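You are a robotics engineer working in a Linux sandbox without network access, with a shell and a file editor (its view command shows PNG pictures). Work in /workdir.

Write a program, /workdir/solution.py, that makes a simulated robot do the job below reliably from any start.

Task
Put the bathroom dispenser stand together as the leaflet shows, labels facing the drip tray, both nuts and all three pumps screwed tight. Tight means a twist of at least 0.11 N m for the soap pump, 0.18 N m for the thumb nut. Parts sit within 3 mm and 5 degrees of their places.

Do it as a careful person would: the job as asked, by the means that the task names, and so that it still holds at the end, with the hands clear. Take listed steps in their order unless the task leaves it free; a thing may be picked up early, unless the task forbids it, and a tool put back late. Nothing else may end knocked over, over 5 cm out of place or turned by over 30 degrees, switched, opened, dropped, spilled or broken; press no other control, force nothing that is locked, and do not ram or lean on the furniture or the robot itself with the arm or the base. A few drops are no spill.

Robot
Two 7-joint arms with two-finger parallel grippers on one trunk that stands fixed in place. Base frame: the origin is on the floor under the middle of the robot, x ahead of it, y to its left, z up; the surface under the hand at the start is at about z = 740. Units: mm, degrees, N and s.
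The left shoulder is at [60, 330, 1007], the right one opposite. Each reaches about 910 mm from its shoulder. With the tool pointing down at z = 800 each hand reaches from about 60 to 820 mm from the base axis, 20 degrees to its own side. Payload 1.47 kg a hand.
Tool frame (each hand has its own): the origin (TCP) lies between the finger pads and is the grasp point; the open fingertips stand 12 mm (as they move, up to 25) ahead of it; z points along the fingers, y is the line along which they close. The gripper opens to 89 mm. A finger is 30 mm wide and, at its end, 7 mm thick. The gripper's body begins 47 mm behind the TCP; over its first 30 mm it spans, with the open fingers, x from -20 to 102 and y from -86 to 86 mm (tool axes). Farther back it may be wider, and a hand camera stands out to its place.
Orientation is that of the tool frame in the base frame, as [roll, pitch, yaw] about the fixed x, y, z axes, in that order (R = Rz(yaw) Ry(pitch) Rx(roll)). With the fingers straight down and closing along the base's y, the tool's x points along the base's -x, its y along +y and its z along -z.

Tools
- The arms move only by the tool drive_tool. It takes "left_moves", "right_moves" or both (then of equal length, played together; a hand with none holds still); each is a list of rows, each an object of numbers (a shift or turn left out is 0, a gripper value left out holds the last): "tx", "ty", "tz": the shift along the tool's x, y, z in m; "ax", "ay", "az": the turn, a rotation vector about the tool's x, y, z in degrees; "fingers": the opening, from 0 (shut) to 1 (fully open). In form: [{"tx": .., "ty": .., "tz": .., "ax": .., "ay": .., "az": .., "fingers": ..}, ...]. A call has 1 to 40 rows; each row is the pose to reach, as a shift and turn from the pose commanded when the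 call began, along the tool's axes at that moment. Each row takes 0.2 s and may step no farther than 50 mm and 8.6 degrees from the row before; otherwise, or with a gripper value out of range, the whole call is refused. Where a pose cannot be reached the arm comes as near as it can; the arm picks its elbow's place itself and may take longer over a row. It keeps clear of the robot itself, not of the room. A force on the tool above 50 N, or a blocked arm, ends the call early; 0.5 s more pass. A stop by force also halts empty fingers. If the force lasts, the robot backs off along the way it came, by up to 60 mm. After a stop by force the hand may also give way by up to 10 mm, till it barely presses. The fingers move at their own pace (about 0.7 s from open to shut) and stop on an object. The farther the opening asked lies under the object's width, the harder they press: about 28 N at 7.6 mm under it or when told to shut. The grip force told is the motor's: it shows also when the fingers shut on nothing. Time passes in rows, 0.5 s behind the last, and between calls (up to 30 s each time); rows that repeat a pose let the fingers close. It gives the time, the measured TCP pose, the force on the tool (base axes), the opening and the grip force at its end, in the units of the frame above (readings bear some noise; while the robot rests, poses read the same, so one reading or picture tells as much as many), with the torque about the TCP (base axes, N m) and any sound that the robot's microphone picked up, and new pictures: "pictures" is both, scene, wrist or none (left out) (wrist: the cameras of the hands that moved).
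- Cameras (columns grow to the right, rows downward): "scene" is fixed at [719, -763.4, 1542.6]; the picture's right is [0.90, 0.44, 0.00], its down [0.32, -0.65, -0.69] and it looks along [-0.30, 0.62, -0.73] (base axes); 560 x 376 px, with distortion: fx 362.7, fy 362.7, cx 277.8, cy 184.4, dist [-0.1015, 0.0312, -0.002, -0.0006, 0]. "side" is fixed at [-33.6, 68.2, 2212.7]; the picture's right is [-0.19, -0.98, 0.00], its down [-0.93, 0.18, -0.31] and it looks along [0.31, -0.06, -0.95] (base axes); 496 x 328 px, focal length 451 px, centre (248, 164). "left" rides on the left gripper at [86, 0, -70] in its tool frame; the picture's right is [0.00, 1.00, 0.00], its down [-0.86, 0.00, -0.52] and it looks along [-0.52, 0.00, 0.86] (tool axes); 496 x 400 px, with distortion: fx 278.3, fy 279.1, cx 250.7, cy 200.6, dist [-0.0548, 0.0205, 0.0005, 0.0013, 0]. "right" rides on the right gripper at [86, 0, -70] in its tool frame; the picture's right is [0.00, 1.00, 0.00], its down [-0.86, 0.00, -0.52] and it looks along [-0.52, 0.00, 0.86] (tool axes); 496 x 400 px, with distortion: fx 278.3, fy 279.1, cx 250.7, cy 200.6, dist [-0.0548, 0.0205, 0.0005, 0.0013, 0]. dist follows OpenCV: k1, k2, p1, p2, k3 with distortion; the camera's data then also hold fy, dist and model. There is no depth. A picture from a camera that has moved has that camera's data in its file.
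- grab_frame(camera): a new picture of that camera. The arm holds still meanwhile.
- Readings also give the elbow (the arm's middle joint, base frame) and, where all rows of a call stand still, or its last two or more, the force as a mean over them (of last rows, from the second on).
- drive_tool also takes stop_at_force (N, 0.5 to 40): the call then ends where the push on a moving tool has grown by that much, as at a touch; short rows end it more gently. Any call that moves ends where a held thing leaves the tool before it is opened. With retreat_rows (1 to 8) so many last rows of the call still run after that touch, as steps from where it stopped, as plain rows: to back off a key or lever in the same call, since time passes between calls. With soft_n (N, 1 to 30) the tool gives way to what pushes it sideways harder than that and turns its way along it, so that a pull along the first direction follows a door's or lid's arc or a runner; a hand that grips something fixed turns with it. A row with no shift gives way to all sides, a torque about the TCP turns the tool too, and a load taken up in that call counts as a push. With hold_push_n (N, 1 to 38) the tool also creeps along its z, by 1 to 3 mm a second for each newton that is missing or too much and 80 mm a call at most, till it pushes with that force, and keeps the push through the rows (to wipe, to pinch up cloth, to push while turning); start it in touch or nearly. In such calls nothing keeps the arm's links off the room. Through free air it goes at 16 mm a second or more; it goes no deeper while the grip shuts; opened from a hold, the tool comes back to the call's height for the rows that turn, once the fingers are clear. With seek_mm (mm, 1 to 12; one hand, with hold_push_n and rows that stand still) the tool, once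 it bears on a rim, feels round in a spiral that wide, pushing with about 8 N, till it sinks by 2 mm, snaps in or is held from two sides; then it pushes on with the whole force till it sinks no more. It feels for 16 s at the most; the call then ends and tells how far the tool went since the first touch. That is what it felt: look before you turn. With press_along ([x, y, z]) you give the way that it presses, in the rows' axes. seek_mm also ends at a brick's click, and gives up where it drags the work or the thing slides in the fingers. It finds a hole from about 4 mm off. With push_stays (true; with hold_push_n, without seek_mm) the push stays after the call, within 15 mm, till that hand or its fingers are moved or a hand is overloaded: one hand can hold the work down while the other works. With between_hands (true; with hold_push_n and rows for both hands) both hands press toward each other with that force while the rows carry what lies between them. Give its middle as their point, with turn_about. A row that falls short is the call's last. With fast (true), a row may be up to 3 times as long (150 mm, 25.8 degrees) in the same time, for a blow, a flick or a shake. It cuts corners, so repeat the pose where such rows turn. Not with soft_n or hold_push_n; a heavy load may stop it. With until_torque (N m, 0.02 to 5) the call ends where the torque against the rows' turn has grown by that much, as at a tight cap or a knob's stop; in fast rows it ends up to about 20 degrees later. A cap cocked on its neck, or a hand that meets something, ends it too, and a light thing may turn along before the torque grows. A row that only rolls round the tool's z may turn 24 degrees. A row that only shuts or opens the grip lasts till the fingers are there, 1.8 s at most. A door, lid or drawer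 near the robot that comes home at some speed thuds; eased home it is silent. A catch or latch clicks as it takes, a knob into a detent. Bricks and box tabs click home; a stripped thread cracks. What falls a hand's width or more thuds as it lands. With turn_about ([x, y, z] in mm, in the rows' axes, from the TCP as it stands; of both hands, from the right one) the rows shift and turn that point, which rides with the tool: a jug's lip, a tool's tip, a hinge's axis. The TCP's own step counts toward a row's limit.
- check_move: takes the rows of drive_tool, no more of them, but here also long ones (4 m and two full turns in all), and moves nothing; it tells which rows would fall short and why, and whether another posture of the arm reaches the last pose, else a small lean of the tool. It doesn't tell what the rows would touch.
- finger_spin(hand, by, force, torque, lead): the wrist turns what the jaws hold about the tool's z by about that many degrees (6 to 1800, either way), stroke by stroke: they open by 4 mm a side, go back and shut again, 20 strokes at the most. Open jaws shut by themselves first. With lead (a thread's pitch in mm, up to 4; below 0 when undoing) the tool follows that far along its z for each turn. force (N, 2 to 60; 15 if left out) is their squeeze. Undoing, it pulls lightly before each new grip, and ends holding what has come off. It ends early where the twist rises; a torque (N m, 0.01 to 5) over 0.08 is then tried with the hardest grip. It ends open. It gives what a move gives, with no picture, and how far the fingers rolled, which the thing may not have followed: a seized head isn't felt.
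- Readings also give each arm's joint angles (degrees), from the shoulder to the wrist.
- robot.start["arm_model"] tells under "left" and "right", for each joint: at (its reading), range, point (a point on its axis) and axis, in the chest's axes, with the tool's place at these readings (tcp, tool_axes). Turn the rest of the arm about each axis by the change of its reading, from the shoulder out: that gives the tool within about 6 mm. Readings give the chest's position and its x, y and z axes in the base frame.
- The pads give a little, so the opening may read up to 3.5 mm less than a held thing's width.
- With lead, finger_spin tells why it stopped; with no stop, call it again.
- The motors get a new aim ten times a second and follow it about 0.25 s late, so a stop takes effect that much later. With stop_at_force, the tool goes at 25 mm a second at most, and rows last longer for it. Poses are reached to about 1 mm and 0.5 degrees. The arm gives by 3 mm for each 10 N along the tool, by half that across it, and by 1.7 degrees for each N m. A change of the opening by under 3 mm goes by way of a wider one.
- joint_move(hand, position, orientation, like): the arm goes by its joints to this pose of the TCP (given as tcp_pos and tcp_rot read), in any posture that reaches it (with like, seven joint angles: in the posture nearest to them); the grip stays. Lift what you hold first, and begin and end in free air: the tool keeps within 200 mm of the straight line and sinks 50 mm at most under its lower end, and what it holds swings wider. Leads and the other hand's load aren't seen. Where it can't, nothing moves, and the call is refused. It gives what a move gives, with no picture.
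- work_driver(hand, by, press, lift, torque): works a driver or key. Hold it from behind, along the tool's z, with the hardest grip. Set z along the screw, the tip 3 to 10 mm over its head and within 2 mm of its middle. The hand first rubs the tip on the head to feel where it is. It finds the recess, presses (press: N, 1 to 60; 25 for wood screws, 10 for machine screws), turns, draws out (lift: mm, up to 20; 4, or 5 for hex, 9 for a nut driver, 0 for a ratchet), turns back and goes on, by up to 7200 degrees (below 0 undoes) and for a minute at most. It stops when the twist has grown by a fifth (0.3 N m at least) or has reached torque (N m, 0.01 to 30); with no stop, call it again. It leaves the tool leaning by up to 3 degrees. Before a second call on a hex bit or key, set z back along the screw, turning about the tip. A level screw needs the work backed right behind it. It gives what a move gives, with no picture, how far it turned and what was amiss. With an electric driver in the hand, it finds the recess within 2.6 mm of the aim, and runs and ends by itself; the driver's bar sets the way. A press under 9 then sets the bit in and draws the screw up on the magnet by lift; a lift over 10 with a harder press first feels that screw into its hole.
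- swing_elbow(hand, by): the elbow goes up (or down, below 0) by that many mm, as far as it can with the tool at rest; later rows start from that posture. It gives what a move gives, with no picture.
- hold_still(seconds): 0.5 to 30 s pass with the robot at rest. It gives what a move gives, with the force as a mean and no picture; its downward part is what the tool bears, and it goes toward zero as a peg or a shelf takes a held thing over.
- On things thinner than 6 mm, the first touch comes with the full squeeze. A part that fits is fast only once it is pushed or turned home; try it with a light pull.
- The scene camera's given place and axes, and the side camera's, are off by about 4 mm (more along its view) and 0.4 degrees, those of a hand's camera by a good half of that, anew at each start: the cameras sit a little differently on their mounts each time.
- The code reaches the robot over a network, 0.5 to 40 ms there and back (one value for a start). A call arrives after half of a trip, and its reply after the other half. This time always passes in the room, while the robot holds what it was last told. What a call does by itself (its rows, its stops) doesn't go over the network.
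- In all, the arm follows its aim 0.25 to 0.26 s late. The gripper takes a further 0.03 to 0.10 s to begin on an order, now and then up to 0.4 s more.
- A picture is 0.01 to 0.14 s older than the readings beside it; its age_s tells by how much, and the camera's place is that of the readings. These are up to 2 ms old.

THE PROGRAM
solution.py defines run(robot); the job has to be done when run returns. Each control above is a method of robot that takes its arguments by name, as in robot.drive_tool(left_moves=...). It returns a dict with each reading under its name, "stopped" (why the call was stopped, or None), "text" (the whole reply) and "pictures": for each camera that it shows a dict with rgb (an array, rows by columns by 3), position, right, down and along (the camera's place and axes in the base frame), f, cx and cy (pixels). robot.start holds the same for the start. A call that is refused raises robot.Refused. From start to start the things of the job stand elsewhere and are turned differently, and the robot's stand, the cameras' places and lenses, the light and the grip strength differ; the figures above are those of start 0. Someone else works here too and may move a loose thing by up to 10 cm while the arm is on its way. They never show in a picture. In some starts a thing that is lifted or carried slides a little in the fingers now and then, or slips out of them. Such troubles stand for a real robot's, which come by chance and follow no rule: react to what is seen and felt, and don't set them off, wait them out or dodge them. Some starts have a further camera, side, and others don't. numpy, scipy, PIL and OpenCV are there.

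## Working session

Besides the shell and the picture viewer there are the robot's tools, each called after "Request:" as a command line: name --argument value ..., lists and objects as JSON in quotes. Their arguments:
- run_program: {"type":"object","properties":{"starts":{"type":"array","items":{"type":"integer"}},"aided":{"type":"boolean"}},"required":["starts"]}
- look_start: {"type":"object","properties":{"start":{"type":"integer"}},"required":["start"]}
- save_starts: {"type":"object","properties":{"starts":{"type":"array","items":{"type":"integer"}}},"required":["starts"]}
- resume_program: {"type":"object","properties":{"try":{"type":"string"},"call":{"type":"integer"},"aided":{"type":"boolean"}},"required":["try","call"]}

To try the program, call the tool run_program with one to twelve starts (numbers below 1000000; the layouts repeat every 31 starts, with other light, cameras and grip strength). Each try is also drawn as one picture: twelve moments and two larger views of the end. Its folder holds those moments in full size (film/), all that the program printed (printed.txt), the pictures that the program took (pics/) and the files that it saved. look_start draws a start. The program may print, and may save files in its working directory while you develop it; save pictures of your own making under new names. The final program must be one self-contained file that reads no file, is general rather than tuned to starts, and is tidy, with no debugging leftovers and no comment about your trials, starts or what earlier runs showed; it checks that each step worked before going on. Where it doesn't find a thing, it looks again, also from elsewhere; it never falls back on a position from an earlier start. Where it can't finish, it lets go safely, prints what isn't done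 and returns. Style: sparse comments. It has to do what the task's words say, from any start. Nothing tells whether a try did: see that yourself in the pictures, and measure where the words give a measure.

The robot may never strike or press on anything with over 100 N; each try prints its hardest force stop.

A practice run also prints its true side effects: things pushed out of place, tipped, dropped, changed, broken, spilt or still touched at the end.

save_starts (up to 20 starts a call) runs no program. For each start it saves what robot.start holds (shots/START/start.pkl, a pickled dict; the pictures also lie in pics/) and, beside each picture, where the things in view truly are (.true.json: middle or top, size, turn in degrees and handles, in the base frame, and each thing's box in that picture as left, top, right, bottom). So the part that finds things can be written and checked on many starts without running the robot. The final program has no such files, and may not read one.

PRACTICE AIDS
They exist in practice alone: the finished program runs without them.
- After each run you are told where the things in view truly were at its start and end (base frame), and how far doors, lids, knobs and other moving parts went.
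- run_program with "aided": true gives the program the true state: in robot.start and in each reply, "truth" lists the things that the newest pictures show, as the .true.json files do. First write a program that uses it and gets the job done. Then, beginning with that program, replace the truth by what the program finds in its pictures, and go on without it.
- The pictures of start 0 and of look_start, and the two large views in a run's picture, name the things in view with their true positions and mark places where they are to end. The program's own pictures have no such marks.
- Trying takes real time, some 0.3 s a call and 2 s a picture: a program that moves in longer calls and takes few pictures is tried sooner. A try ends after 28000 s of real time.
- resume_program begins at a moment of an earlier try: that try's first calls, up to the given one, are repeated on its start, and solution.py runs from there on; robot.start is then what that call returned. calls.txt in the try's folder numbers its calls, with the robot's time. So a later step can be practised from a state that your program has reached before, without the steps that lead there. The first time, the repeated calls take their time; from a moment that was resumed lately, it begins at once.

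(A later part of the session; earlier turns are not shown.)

View /workdir/view/show.png

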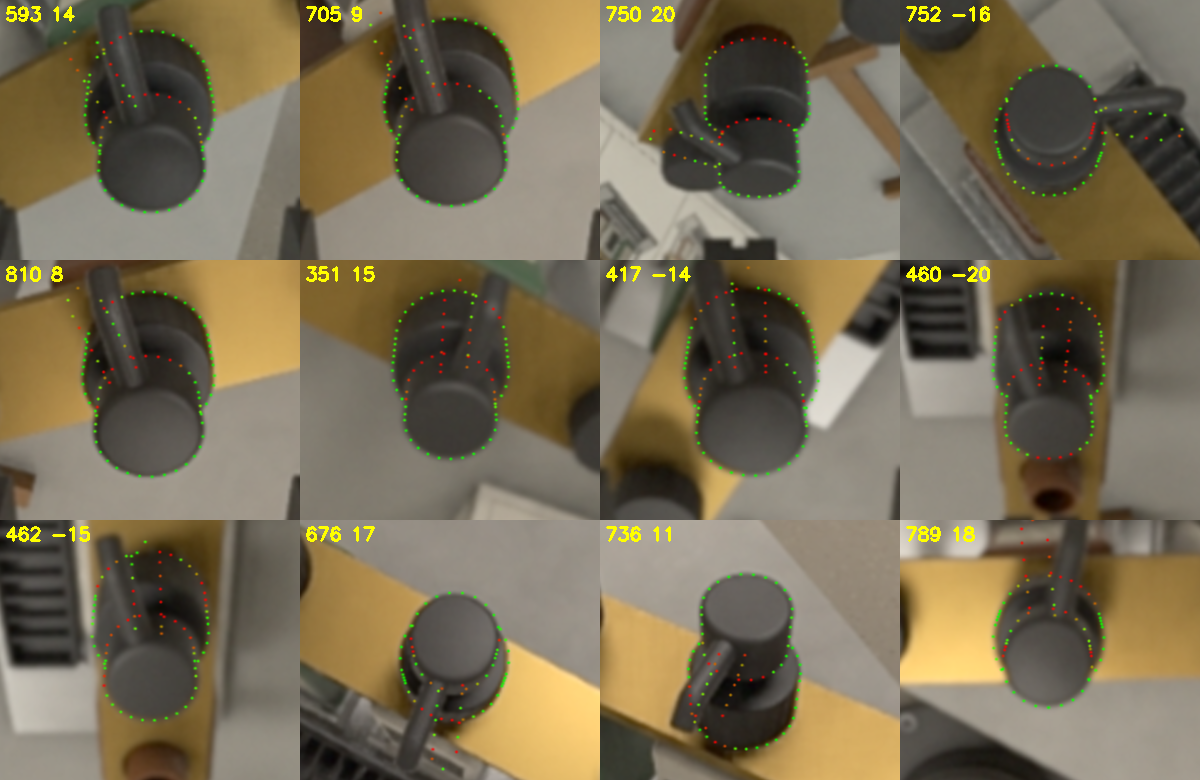

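```bash
cd /workdir; wc -l src/*.py; cat src/p7_job.py
```

```text
   341 src/p1_geometry.py
   142 src/p2_parts.py
   416 src/p3_fit.py
   220 src/p4_arm.py
   399 src/p5_room.py
   249 src/p6_cell.py
   452 src/p7_job.py
    77 src/x_base.py
    84 src/x_debug.py
    72 src/x_lab.py
    41 src/x_stress.py
  2493 total


# ---------------------------------------------------------------- the job

PUMP_RESTING, NUT_RESTING, SCREWING_HEIGHT = BOTTLE_TOP - 68.4, STUD_TOP - 2.5, TABLE + POST_TOP + 39
TOUCH, STROKE = {"stop_at_force": 6}, 145

# The width in the grip, the opening and lift between strokes, the twists needed and aimed at, and the most turning.
Thread = collections.namedtuple("Thread", "width opening lift needed aim most")
NUT_THREAD, PUMP_THREAD = Thread(26.3, 38, 0, 0.18, 0.28, 3600), Thread(31.6, 46, 46, 0.11, 0.21, 1500)


class Job(Cell):
    def __init__(self, robot):
        super().__init__(robot)
        stand, self.taken_from = self.stand, None
        any_way = np.array([turn(z=yaw) for yaw in range(0, 360, 15)])
        self.tray.target = Target(shift(0, TRAY_ROW, PLATE) @ any_way[::12], stand, (16, 11), 8)
        self.bar.target = Target(shift(0, ROW, POST_TOP) @ any_way[::12], stand, (25, 22, 19), 4)
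        for bottle, x in zip(self.bottles, SOCKETS):
            bottle.target = Target([shift(x, ROW, PLATE)], stand, (25, 22), 3)
        self.studs = [Target(shift(x, ROW, NUT_RESTING) @ any_way[::2], stand, (6, 4), 2.5, 9.5, from_above=True)
                      for x in POSTS]
        self.necks = [Target(shift(z=PUMP_RESTING) @ any_way, bottle, (73, 10, 7), 3, 5.6) for bottle in self.bottles]

    def take(self, thing, pick):
        arm, goal, width = pick.arm, thing.pose @ pick.grasp.pose, pick.grasp.width
        start = shift(*pick.approach) @ goal
        if norm((start - arm.aim)[:3, 3]) > 3 or norm(rotation_between(arm.aim, start)) > 2:
            arm.line(start)
        stopped = arm.line(shift(*5 * unit(pick.approach)) @ goal, **TOUCH) or arm.line_up(goal, 1, 1.5, **TOUCH)
        blocked = stopped and norm((arm.pose - goal)[:3, 3]) > 5
        if blocked or abs(arm.grip(0) - width) > 4.5:
            arm.grip(width + pick.margins.gap)
            arm.line(start)
            thing.lose()
            raise Trouble(f"the fingers {'did not get to' if blocked else 'missed'} the {thing.name}")
        arm.held, self.taken_from, thing.views, thing.screwed = thing, thing.pose, [], 0
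        thing.attach(arm)
        if arm.slide(pick.lift, stop_at_force=14) or abs(arm.opening - width) > 4.5:
            arm.line(goal, **TOUCH)
            self.let_go(self.taken_from, width + pick.margins.gap, pick.approach)
            thing.lose()
            raise Trouble(f"the {thing.name} did not come up with the hand")

    def let_go(self, pose, opening, retreat):
        arm = self.busy
        arm.held.attach(None)
        arm.held.pose, arm.held = pose, None
        arm.grip(opening)
        arm.slide(retreat)

    def in_hand(self, grasp, view):
        """Finds how the held thing sits in the fingers, in which it may have sunk or tilted; False if it doesn't show."""
        thing, tool, things = self.held, self.busy.pose, self.known()
        basis, sink = freedom((5, 0.15, 4), (0.3, 5, 0.3), tool[:3, :3]), -tool[2, :3] * [1, 0, 1]
        results = []
        for tilts in ((0,), (-12, 12, -25, 25)):
            for far, tilt in itertools.product((0, 8, 16, 26, 36, 46), tilts):
                thing.local = shift(*far * sink) @ turn(y=tilt) @ inverse(grasp.pose)
                if thing.bounds.distance(inverse(thing.local)[:3, 3] + 15 * thing.local[2, :3]) < 12:
                    score = fit(thing, [view], things, basis, (6, 3, 1.5, 1))
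                    moved = norm((thing.local - inverse(grasp.pose))[:3, 3])
                    results.append((score - 0.05 * ramp(moved, 3, 12), thing.local))
            score, thing.local = max(results, key=lambda result: result[0], default=(0, None))
            if score > 0.45:
                break
        if score < 0.22:
            thing.local = inverse(grasp.pose)
        return score >= 0.22

    def lower(self, place, feel):
        """Lowers the held thing till it touches; False if that isn't at the height of its place."""
        arm, target = self.busy, place.target
        goal = target.poses[place.index] @ inverse(self.held.local)
        for height in target.gates:
            gate = shift(z=height) @ goal
            touched = arm.line(gate, **TOUCH) or arm.line_up(gate, **TOUCH)
            if touched:
                break
        else:
            touched = arm.slide(((goal - arm.pose)[2, 3] - 7) * UP, step=4, **TOUCH)
        if feel and (arm.pose - goal)[2, 3] > target.slack:
            arm.drive([np.zeros(6)] * 2, hold_push_n=9, seek_mm=4, press_along=(-arm.pose[2, :3]).tolist())
        return target.base is None or touched and (arm.pose - goal)[2, 3] < target.slack

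    def put(self, thing, grasp, place):
        arm, target = self.busy, place.target
        self.go(arm, place.joints)
        for attempt in range(4):
            if target.base and abs(arm.opening - grasp.width) > 4.5:
                raise Trouble(f"the {thing.name} slid in the fingers")
            view = self.look()
            if not self.in_hand(grasp, view) and target.base:
                raise Trouble(f"the {thing.name} doesn't show in the hand")
            if target.base:
                self.check_stand(view)
            hover = shift(z=target.hover) @ target.poses[place.index] @ inverse(thing.local)
            if norm((hover - arm.aim)[:3, 3]) > 3 or norm(rotation_between(arm.aim, hover)) > 1:
                arm.line(hover, step=8)
            if self.lower(place, attempt > 0):
                self.let_go(target.poses[place.index], max(grasp.width, arm.opening) + RELEASE.gap, place.retreat)
                return
            arm.line(hover)
        raise Trouble(f"the {thing.name} does not go home")

    def carry(self, thing, plan):
        """Takes a thing after a fresh look at it, and sets it down; gives its target, or None if there is no plan."""
        seen_from = None
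        for _ in range(6):
            move = plan()
            if move is None:
                return None
            pick, place = move
            self.go(pick.arm, pick.joints, pick.grasp.width + pick.margins.gap)
            if seen_from is not None and norm((pick.arm.pose - seen_from)[:3, 3]) < 60:
                break
            planned, seen_from = thing.pose, pick.arm.pose
            if not self.check(thing, self.look()):
                seen_from = None
            elif norm(thing.middle - apply(planned, thing.bounds.mid)) < 12 and (
                    norm(rotation_between(planned, thing.pose)) < 12):
                pick = plan_pick(pick.arm, thing, pick.grasp, self.known(thing), [pick.lift], pick.margins)
                if pick:
                    break
        else:
            raise Trouble(f"the {thing.name} does not stay where it is seen")
        self.take(thing, pick)
        self.put(thing, pick.grasp, place)
        if place.target.base is None:
            self.check(thing, self.look())
        return place.target

    def spots(self, thing, target=None, keep_clear=()):
        """Places on the table for a thing, if possible in easy reach of the arm that is nearest to its target."""
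        def liked(spots):
            reaches = norm(spots[:, :2] - shoulders[:, None])
            onward = reaches[np.argmin(norm(target.poses[0, :2, 3] - shoulders))] if target else 0
            return (2 * ramp(np.abs(reaches.min(0) - 460), 80, 220) + ramp(reaches.max(0), 600, 800)
                    + 4 * ramp(onward, 580, 720) + norm((spots - thing.middle)[:, :2]) / 400)

        shoulders = np.array([arm.chain.shoulder[:2] for arm in self.arms])
        return free_spots(thing, self.known(thing) + list(keep_clear), self.area, liked)

    def plan_step(self, thing, target, things, keep_clear, margins):
        """A move to the target, or else to a place on the table, if possible one that leads on to the target."""
        def leads_on(pose):
            moved = copy.copy(thing)
            moved.pose = pose
            return plan_move(self.arms, moved, target, things) is not None

        if isinstance(thing, Bottle) and target and not thing.label_found:
            self.read_label(thing)
            target = target if thing.label_found else None
        move = target and plan_move(self.arms, thing, target, things, margins)
        if move is None:
            spots = self.spots(thing, target, keep_clear)
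            move = target and plan_move(self.arms, thing, spots, things, margins, leads_on)
            move = move or plan_move(self.arms, thing, spots, things, margins)
        return move

    def nudge(self, thing):
        """Drags a thing into the open with the fingertips on its top; False if there is no way to."""
        plan = plan_nudge(self.arms, thing, self.known(thing))
        if plan:
            arm, tool, pull = plan
            self.go(arm, arm.chain.solve(shift(z=60) @ tool)[0], 0)
            arm.slide(-72 * UP, stop_at_force=3)
            arm.slide(pull, step=4, hold_push_n=4, press_along=(-arm.pose[2, :3]).tolist())
            arm.slide(60 * UP)
            thing.lose(thing.middle + pull)
        return bool(plan)

    def bring(self, thing, target=None, keep_clear=(), waiting=()):
        """Brings a thing to the target, or just out of the way; what hinders that is set aside first."""
        def plan(goal, *without):
            return self.plan_step(thing, goal, self.known(thing, *without), keep_clear, margins)

        margins = ROOMY
        for _ in range(8):
            if thing.pose is None:
                self.hunt(thing)
            reached = self.carry(thing, lambda: plan(target))
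            if reached:
                if target in (None, reached):
                    return
                margins = ROOMY
                continue
            skin = apply(thing.pose, thing.skin(10))
            near = [t for t in self.known(thing, *waiting) if t.loose and not t.fitted and t.distance(skin).min() < 120]
            if near and plan(None, *near):
                hindrance = min(near, key=lambda t: (plan(None, t) is None, t.distance(skin).min()))
                self.bring(hindrance, None, keep_clear, (*waiting, thing))
            elif margins is ROOMY:
                margins = NARROW
            elif not self.nudge(thing):
                break
        thing.lose()
        raise Trouble(f"the {thing.name} cannot be taken")

    def set_aside(self):
        """Puts what the hand holds on the table, or else back where it was."""
        arm, thing = self.busy, self.held
        self.in_hand(Grasp(inverse(thing.local), arm.opening, 0), self.look())
        grasp, things = Grasp(inverse(thing.local), max(arm.opening, thing.holds[0][2]), 0), self.known(thing)
        for target in (self.spots(thing), Target([self.taken_from])):
            for _, index in pairings([(arm, grasp, arm.joints, 0)], target, things):
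                place = plan_place(arm, thing, grasp, target, index, things)
                if place:
                    return self.put(thing, grasp, place)
        raise Trouble(f"the {thing.name} cannot be set down")

    def review(self):
        """Measures the stand, and drops from it the parts that aren't held down and no longer show in their seats."""
        views = self.measure_stand()
        unlocked = [self.bar] if self.bar.fitted else self.bottles
        for part in [self.tray] + unlocked * (not any(nut.fitted for nut in self.nuts)):
            if part.fitted:
                seat = part.pose
                if not in_seat(part, views, self.known()):
                    part.lose()
                else:
                    part.pose = seat

    def recover(self):
        """After a step went wrong: empties the hand, and finds the stand and the parts that are lost."""
        arm, thing = self.busy, self.held
        if thing and arm.empty:
            self.let_go(None, 0, max(0, TABLE + 170 - arm.pose[2, 3]) * UP)
            thing.lose(arm.pose[:3, 3])
        elif thing:
            self.set_aside()
        if self.surveyed:
            self.review()
        for part in self.parts:
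            if part.pose is None and part.lost_at is not None:
                with contextlib.suppress(Trouble):
                    self.hunt(part)

    def finish(self):
        """Leaves the hands empty and clear."""
        with contextlib.suppress(Trouble):
            if self.held and not self.busy.empty:
                self.set_aside()
        with contextlib.suppress(Trouble):
            if self.held and not self.busy.empty:
                self.busy.slide(-300 * UP, **TOUCH)
        with contextlib.suppress(Trouble):
            if self.held:
                self.let_go(None, self.busy.opening + ROOMY.gap, -70 * self.busy.pose[:3, 2] + 30 * UP)
            self.park()

    def clear_stand(self, *but):
        for part in self.known(self.stand, *but):
            stray = part.loose and not part.fitted and part.pose is not None and not part.seated
            if stray and part.distance(apply(self.stand.pose, self.stand.skin(5))).min() < 6:
                self.bring(part)

    def draw_stand_near(self):
        """Slides the stand by an empty socket till an upright hand reaches every screw."""
        stand = self.stand
        for _ in range(8):
            if spare_reach(self.arms, stand.pose) > 0 or any(bottle.fitted for bottle in self.bottles):
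                return
            self.clear_stand()
            plan = plan_drag(self.arms, stand, self.known(stand, *stand.riders), self.area)
            if plan is None:
                break
            arm, tool, pull, poses, hindrances = plan
            if hindrances:
                self.bring(hindrances[0], None, [Stand(pose) for pose in poses[::2]])
                continue
            self.go(arm, arm.chain.solve(shift(z=70) @ tool)[0], 0)
            self.check_stand(self.look())
            if arm.line(shift(z=26) @ tool, **TOUCH) or arm.line_up(shift(z=26) @ tool, 1.5, 2, **TOUCH):
                raise Trouble("the fingers did not get into the socket")
            arm.line(tool, **TOUCH)
            way = unit(pull)
            arm.slide(20 * way - 2 * UP, step=6)
            stopped = arm.slide(pull - 2 * UP, step=9)
            arm.slide(-17 * way + 4 * UP, step=6)
            arm.slide(70 * UP)
            stand.pose = poses[0 if stopped else -1]
            self.measure_stand()
            if stopped:
                raise Trouble("the stand did not slide")
        raise Trouble("the stand cannot be brought within reach")

    def make_sure(self, part, fault):
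        """Looks from two sides whether a part is in its seat."""
        part.views = self.look_round(part.middle, 220, 2, (55, 40), [self.look()], but=part)
        if not in_seat(part, part.views, self.known()):
            part.lose()
            raise Trouble(f"the {part.name} {fault}")

    def fix(self, part):
        part.pose = upright(*part.pose[:2, 3], yaw_of(part.pose), part.target.poses[0, 2, 3] - part.target.sink)
        part.attach(self.stand)

    def install(self, part):
        """Brings a part to its place on the stand, unless it is there."""
        if part.fitted:
            return
        if not part.seated:
            self.clear_stand(part)
            self.bring(part, part.target)
            self.make_sure(part, "does not sit in its place")
        self.fix(part)
        if isinstance(part, Bottle):
            part.label_found = False
            self.read_label(part)
            if not part.seated:
                part.attach(None)
                raise Trouble(f"the label of the {part.name} faces the wrong way")

    def hand_for(self, part):
        """The arm that turns a part from above, its postures over it by wrist angle, and its pose round it unwound."""
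        centre = upright(*part.pose[:2, 3], 180, SCREWING_HEIGHT) @ DOWN
        postures = {arm: arm.chain.solve(shift(z=50) @ centre, spare=2)[0] for arm in self.arms}
        arm = min(self.arms, key=lambda arm: strain(postures[arm]) + (arm is not self.busy))
        if np.isnan(postures[arm]).any():
            raise Trouble(f"the {part.name} is out of reach")
        sense = np.sign(arm.chain.axes[6] @ arm.chain.tool[:3, 2])
        return arm, lambda wound: np.r_[postures[arm][:6], sense * wound], centre @ turn(z=-sense * postures[arm][6])

    def grip_on_thread(self, part, thread, goal):
        arm = self.busy
        from_above = (arm.aim - goal)[2, 3] > 10
        blocked = from_above and arm.line(shift(z=4) @ goal, **TOUCH) or arm.line_up(goal, 1, 1.5, **TOUCH)
        if blocked or abs(arm.grip(0) - thread.width) > 4.5:
            arm.grip(thread.opening)
            arm.slide(60 * UP)
            raise Trouble(f"the fingers did not get round the {part.name}")

    def aim_spout(self, pump):
        """Points the spout at the tray while the pump is still loose; its thread takes whole turns."""
        for _ in range(4):
            views, things = self.look_round(apply(pump.pose, 90 * UP), 190, 2, (75, 55), but=pump), self.known()
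            if views:
                best_fit(pump, spout_turns(pump, views, things), views, things, freedom((1, 1, 1), (0, 0, 15)))
            off = signed_angle(pump.pose[:3, 1], self.stand.pose[:3, 1], -UP)
            if abs(off) < 4:
                return
            arm, posture, centre = self.hand_for(pump)
            spout = signed_angle(centre[:3, 0], pump.pose[:3, 1], -UP)
            start = min(spout + np.array([-180, 0, 180]), key=lambda at: abs(at + off / 2) + 360 * (abs(at) > STROKE))
            angle = np.clip(start + off, -STROKE, STROKE) - start
            self.go(arm, posture(start), PUMP_THREAD.opening)
            self.grip_on_thread(pump, PUMP_THREAD, centre @ turn(z=start))
            arm.slide(4 * UP, **TOUCH)
            arm.roll(angle)
            arm.slide(-7 * UP, step=4, **TOUCH)
            pump.pose = pump.pose @ turn(z=-angle)
            arm.grip(PUMP_THREAD.opening)
            arm.slide(60 * UP)

    def tighten(self, arm, thread):
        """Turns on in small steps; True once the twist shows the thread to be tight."""
        twists = []
        while len(twists) < 14 and arm.wound < 168:
            arm.drive([(0, 0, 0, 0, 0, 3.5)] * 3)
            twists.append(arm.reading("torque")[2])
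            if norm(arm.reading("ft_force")[:2]) > 9 or abs(arm.opening - thread.width) > 4.5:
                return False
            if len(twists) > 1 and np.mean(twists[-2:]) > thread.aim:
                return True
        return len(twists) > 8 and np.mean(twists[-4:]) > thread.needed + 0.04

    def screw(self, part, thread):
        """Turns a part home from above, stroke by stroke. A spout is kept between the fingers."""
        arm, posture, centre = self.hand_for(part)
        spout, wound, tight = signed_angle(centre[:3, 0], part.pose[:3, 1], -UP), None, False
        for _ in range(20):
            start = (spout + STROKE) % 180 - STROKE if thread.lift else -STROKE
            goal = centre @ turn(z=start)
            if wound is None:
                self.go(arm, posture(start), thread.opening)
            elif arm.line(shift(z=thread.lift) @ centre @ turn(z=wound)) or arm.roll(start - wound, until_torque=0.3):
                break
            self.grip_on_thread(part, thread, goal)
            tight = arm.roll(STROKE - start, hold_push_n=4, until_torque=0.13) and self.tighten(arm, thread)
            turned = (signed_angle(goal[:3, 0], arm.pose[:3, 0], -UP) + 15) % 360 - 15
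            wound, spout, part.pose = start + turned, spout + turned, part.pose @ turn(z=-turned)
            part.screwed += turned
            arm.grip(thread.opening)
            arm.aim = arm.pose
            if tight or part.screwed > thread.most:
                break
        if tight and thread.lift:
            # The bottle has turned along within its play, and is turned back to the middle of it.
            arm.grip(0)
            arm.roll(-3.5)
            arm.grip(thread.opening)
        arm.slide(60 * UP)
        if not tight:
            raise Trouble(f"the {part.name} did not get tight")

    def fasten(self, parts, target, thread):
        """Puts the handiest of these parts on its thread, unless one is there already, and screws it tight."""
        if any(part.fitted and part.target is target for part in parts):
            return
        free, axis = [part for part in parts if not part.fitted], target.poses[0, :3, 3]
        part = min(free, key=lambda part: np.inf if part.pose is None else norm(part.middle - axis))
        for other in free:
            other.target = target if other is part else None
        if not part.seated or part.screwed > thread.most:
            self.clear_stand(part)
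            self.bring(part, target)
            self.make_sure(part, "did not stay on its thread")
        down = part.pose[2, 3] < axis[2] - target.sink + 2
        try:
            if isinstance(part, Pump) and not part.screwed:
                self.aim_spout(part)
            self.screw(part, thread)
        except Trouble:
            part.lose()
            raise
        self.fix(part)
        if not down:
            self.make_sure(part, "is not all the way down")

    def assemble(self):
        """Does what is left to do, in the leaflet's order."""
        if not self.surveyed:
            self.get_bearings()
        self.draw_stand_near()
        for part in (self.tray, *self.bottles, self.bar):
            self.install(part)
        for stud in self.studs:
            self.fasten(self.nuts, stud, NUT_THREAD)
        for neck in self.necks:
            self.fasten(self.pumps, neck, PUMP_THREAD)
        self.review()
        if not self.tray.fitted:
            raise Trouble("the drip tray is no longer in its place")


def run(robot):
    job, troubles = Job(robot), collections.Counter()
    while troubles.total() < 15 and max(troubles.values(), default=0) < 4:
        try:
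            if troubles:
                job.recover()
            job.assemble()
            break
        except Trouble as trouble:
            print(trouble)
            troubles[str(trouble)] += 1
    job.finish()
    missing = [part.name for part in job.parts if not part.fitted]
    if missing:
        print("Not in place:", ", ".join(missing))
```

```bash
cd /workdir; cat src/p6_cell.py
```

```text
# ---------------------------------------------------------------- moving about and finding things

SURVEY = ((440, 130), (700, 130), (700, 430), (440, 440))
WHOLE_TABLE = ((230, 1000), (-720, 720))


class Cell:
    """The arms, and what is known of the things. A thing without a pose has not been found."""

    def __init__(self, robot):
        state = dict(robot.start)
        self.arms = [Arm(robot, state, side) for side in ("right", "left")]
        self.busy, self.surveyed = None, False
        self.stand, self.tray, self.bar, self.holder = Stand(), Tray(), Bar(), Holder()
        self.bottles = [Bottle("shampoo", "green"), Bottle("conditioner", "cream"), Bottle("body wash", "brown")]
        self.nuts, self.pumps = [Nut() for _ in POSTS], [Pump() for _ in SOCKETS]
        self.parts = [self.bar, self.tray, *self.bottles, *self.pumps, *self.nuts]
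        self.leaflet, self.rest = Leaflet(), Rest()
        self.things = [self.leaflet, self.holder, self.rest, self.stand, *self.parts]
        self.area = np.array([(440.0, 800.0), (-450.0, 450.0)])

    @property
    def held(self):
        return self.busy and self.busy.held

    @property
    def floor(self):
        """The height that the hands keep above, for the sake of tall things that have not been found."""
        return TABLE + BOTTLE_TOP * any(thing.pose is None for thing in (self.stand, *self.bottles))

    def known(self, *but):
        return [thing for thing in self.things if thing.pose is not None and thing not in but]

    def parking(self, arm):
        return arm.chain.solve(upright(300, 560 * arm.outward, 180 + 40 * arm.outward, 1150) @ DOWN)[0]

    def park(self):
        if self.busy:
            arm = self.busy
            self.go(arm, self.parking(arm), 0)
            self.busy = None
            if np.abs(arm.joints - self.parking(arm)).max() > 40:
                arm.jump(self.parking(arm))

    def go(self, arm, joints, opening=None):
        """Brings one arm to a posture, with the other out of its way."""
        if self.busy is not arm:
            self.park()
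            self.busy = arm
        things = self.known(arm.held)
        if opening is not None and hand_gap(arm.pose, opening, things) > 5:
            arm.asked = opening
        for _ in range(3):
            arm.raise_elbow()
            way = route(arm, joints, things, self.floor)
            if way is None:
                arm.slide(25 * (UP - arm.pose[:3, 2]), stop_at_force=6)
                continue
            stopped = arm.travel(*way)
            if stopped != FELL_SHORT:
                break
        if way is None:
            raise Trouble(f"the {arm.side} arm has no free way")
        if stopped:
            raise Trouble(f"the {arm.side} arm was stopped on its way")
        if opening not in (None, arm.asked):
            arm.grip(opening)

    def look(self):
        return self.busy.look(self.area[0, 0])

    def look_at(self, point, distance, ways=directions(75, 55), arms=None, but=None):
        """A view of the point from the handiest of these directions."""
        if not len(ways):
            return None
        options, things = [], self.known()
        poses = np.vstack([camera_poses(point, distance * part, ways) for part in (1, 1.25)])
        eyes = placed(poses, CAMERA[None, :3, 3])[:, 0]
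        marks = point + 15 * np.r_[circle(6), [UP]]
        hidden = [np.any([marks[:, 2] < 0] + [t.hides(eye, marks) for t in things if t is not but], 0) for eye in eyes]
        cramped = hand_gap(poses, 0, things, table=self.floor) < 22
        costs = 6 * np.mean(hidden, 1) + norm(eyes - point) / distance * 3 + 99 * cramped
        for arm in arms or self.arms:
            joints = arm.chain.solve(poses)
            total = costs + strain(joints) + 2 * way_length(joints, arm.joints) + 2 * (arm is not self.busy)
            options += [(cost, arm, posture) for cost, posture in zip(total, joints) if cost < 99]
        for _, arm, joints in sorted(options, key=lambda option: option[0])[:12]:
            if route(arm, joints, things, self.floor) is not None:
                self.go(arm, joints, 0)
                return self.look()
        return None

    def look_round(self, point, distance, count, rises, views=(), **choices):
        """Views of the point from several sides, as far as they can be had."""
        views, ways = list(views), directions(*rises)
        while len(views) < count:
            for view in views:
                ways = ways[unit(ways[:, :2]) @ unit((view.eye - point)[:2]) < 0.4]
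            view = self.look_at(point, distance, ways, **choices)
            if view is None:
                break
            views.append(view)
        return views

    def survey(self):
        views, camera = [], frame(aimed(-UP, (0, -1, 0)))
        for arm in self.arms:
            for x, y in SURVEY:
                joints = arm.chain.solve(shift(x, y * arm.outward, TABLE + 425) @ camera @ inverse(CAMERA))[0]
                self.go(arm, joints, 0)
                views.append(self.look())
        return views

    def spot(self, thing, views, region, finder=search, part=1.0):
        """Searches the views for a thing; gives how sure the find is, from 1 on for good, or 0 if below this part."""
        sureness = finder(thing, views, self.known(thing, *thing.riders), region) / thing.sure if views else 0
        thing.pose, thing.views = (thing.pose, list(views)) if sureness > part else (None, [])
        thing.label_found = False
        return sureness * (sureness > part)

    def around(self, point, reach, beyond):
        """The region about a point, as far as it is on the table."""
        limits = self.area + [-beyond, beyond]
        return np.clip(point[:2, None] + [-reach, reach], limits[:, :1], limits[:, 1:])

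    def inspect(self, thing, point, reach):
        """Searches round a point from several sides, and again round a find that is doubtful or far from it."""
        for distance in (270, 220):
            point, thing.pose = np.r_[self.around(point, 0, 60)[:, 0], min(point[2], TABLE + 60)], None
            views = self.look_round(point, distance, 4, (75, 55))
            sureness = self.spot(thing, views, self.around(point, reach, 110), search_fallen if thing.loose else search, 0.6)
            if not sureness or sureness > 1 and norm((thing.middle - point)[:2]) < 90:
                break
            point, reach = thing.middle, 60
        if sureness < 1:
            thing.pose = None
        return sureness >= 1

    def hunt(self, thing, anywhere=True):
        """Looks for a thing: where it was last, over the whole table, then round whatever could hide it."""
        thing.lose()
        last, thing.lost_at = thing.lost_at, None
        if last is not None and self.inspect(thing, last, 200):
            return
        if anywhere and self.spot(thing, self.survey(), WHOLE_TABLE, part=0.7) and self.inspect(thing, thing.middle, 60):
            return
        for cover in [self.holder, self.stand, *self.pumps, self.tray, self.bar]:
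            if cover.pose is not None and cover is not thing and not cover.fitted:
                spot = np.r_[cover.middle[:2], TABLE + 30]
                views = self.look_round(spot, 260, 4, (60, 45), but=cover)
                region = self.around(spot, 60 + norm(cover.bounds.half), 50)
                if any(self.spot(thing, some, region) for some in (views, *itertools.combinations(views, 2))):
                    return
                if thing.loose and self.spot(thing, views, region, search_fallen):
                    return
        raise Trouble(f"the {thing.name} is nowhere to be seen")

    def confirm(self, thing, view):
        """Refines a thing's pose with a new view; False if that doesn't show it there."""
        before, things = thing.pose, self.known()
        earlier = [v for v in thing.views if v.sees(thing.corners, ()).any()][-4:] if not thing.flat else []
        settle(thing, earlier + [view], things)
        if support(thing, [view], things) < 0.7 * thing.sure:
            thing.pose = before
            return False
        thing.views = thing.views[-8:] + [view]
        if norm(rotation_between(before, thing.pose)) > 25:
            thing.label_found = False
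        return True

    def check(self, thing, view):
        """Makes sure of a thing and its loose neighbours; False if it took further looking."""
        lost = [] if self.confirm(thing, view) else [thing]
        for other in self.known(thing):
            near = other.loose and not other.fitted and other.distance(thing.corners).min() < 70
            if near and view.sees(other.corners, self.known(other)).mean() > 0.7 and not self.confirm(other, view):
                lost.append(other)
        for other in lost:
            self.hunt(other)
        return not lost

    def check_stand(self, view):
        """A single view can't place the stand well, but it can tell that the stand has been moved."""
        pose, things = self.stand.pose, self.known()
        fit(self.stand, [view], things, freedom((1.5, 1.5, 0), (0, 0, 0.5)), (2, 1))
        shares = edge_shares(self.stand, [view], things)
        self.stand.pose = pose
        if (shares.sum() + 15) / (len(shares) + 30) < 0.26:
            raise Trouble("the stand is not where it was")

    def measure_stand(self):
        """Places the stand anew, and gives the views of it."""
        stand = self.stand
        for _ in range(3):
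            if stand.pose is None:
                self.hunt(stand)
            before, views = stand.pose, self.look_round(stand.middle - 35 * UP, 250, 4, (70, 50), but=stand)
            if views and fit(stand, views, self.known(), FLAT, (8, 4, 2, 1.2, 0.8)) > 0.36:
                return views
            if not self.spot(stand, views, self.around(before[:3, 3], 150, 50)):
                stand.lose(before[:3, 3])
        raise Trouble("the stand doesn't show well")

    def read_label(self, bottle):
        ways = directions(55, 40)
        for _ in range(5):
            faces = find_label(bottle, self.known())
            if bottle.label_found:
                return
            view = self.look_at(bottle.middle, 230, ways[np.max(ways @ faces.T, 1) > 0.45], but=bottle)
            if view is None:
                return
            ways = ways[ways @ unit(view.eye - bottle.middle) < 0.97]
            if bottle.fitted:
                bottle.views.append(view)
            else:
                self.check(bottle, view)

    def get_bearings(self):
        """Finds the things, and the errors in the mounts of the hand cameras."""
        self.park()
        for arm in self.arms:
            arm.jump(self.parking(arm))
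        views = self.survey()
        self.spot(self.leaflet, views, ((600, 1000), WHOLE_TABLE[1]))
        for thing in (self.holder, self.bar, self.tray, self.stand, *self.bottles):
            self.spot(thing, views, WHOLE_TABLE)
        if self.bar.pose is not None and self.bar.pose[2, 3] > TABLE + 5:
            self.rest.pose = self.bar.pose @ shift(z=TABLE - self.bar.pose[2, 3])
        if self.stand.pose is None:
            self.hunt(self.stand)
        calibrate(self.known(self.leaflet, self.rest), views, self.known(), views[::len(SURVEY)])
        for thing in self.pumps + self.nuts:
            self.spot(thing, views, WHOLE_TABLE)
        self.area = np.transpose([f(np.vstack([t.corners for t in self.known(self.leaflet)])[:, :2], 0)
                                  for f in (np.min, np.max)])
        close = [view for arm in self.arms[::-1]
                 for view in self.look_round(self.stand.middle - 35 * UP, 240, 3, (70, 50), arms=[arm], but=self.stand)]
        flat = [t for t in self.known(self.leaflet, self.rest) if not isinstance(t, Pump)]
        calibrate(flat, views + close, self.known(), close, (4, 2, 1.2, 0.8, 0.8))
        for thing in self.known():
            thing.views += close
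        self.surveyed = True
        for thing in self.parts:
            if thing.pose is None:
                with contextlib.suppress(Trouble):
                    self.hunt(thing, anywhere=False)
```

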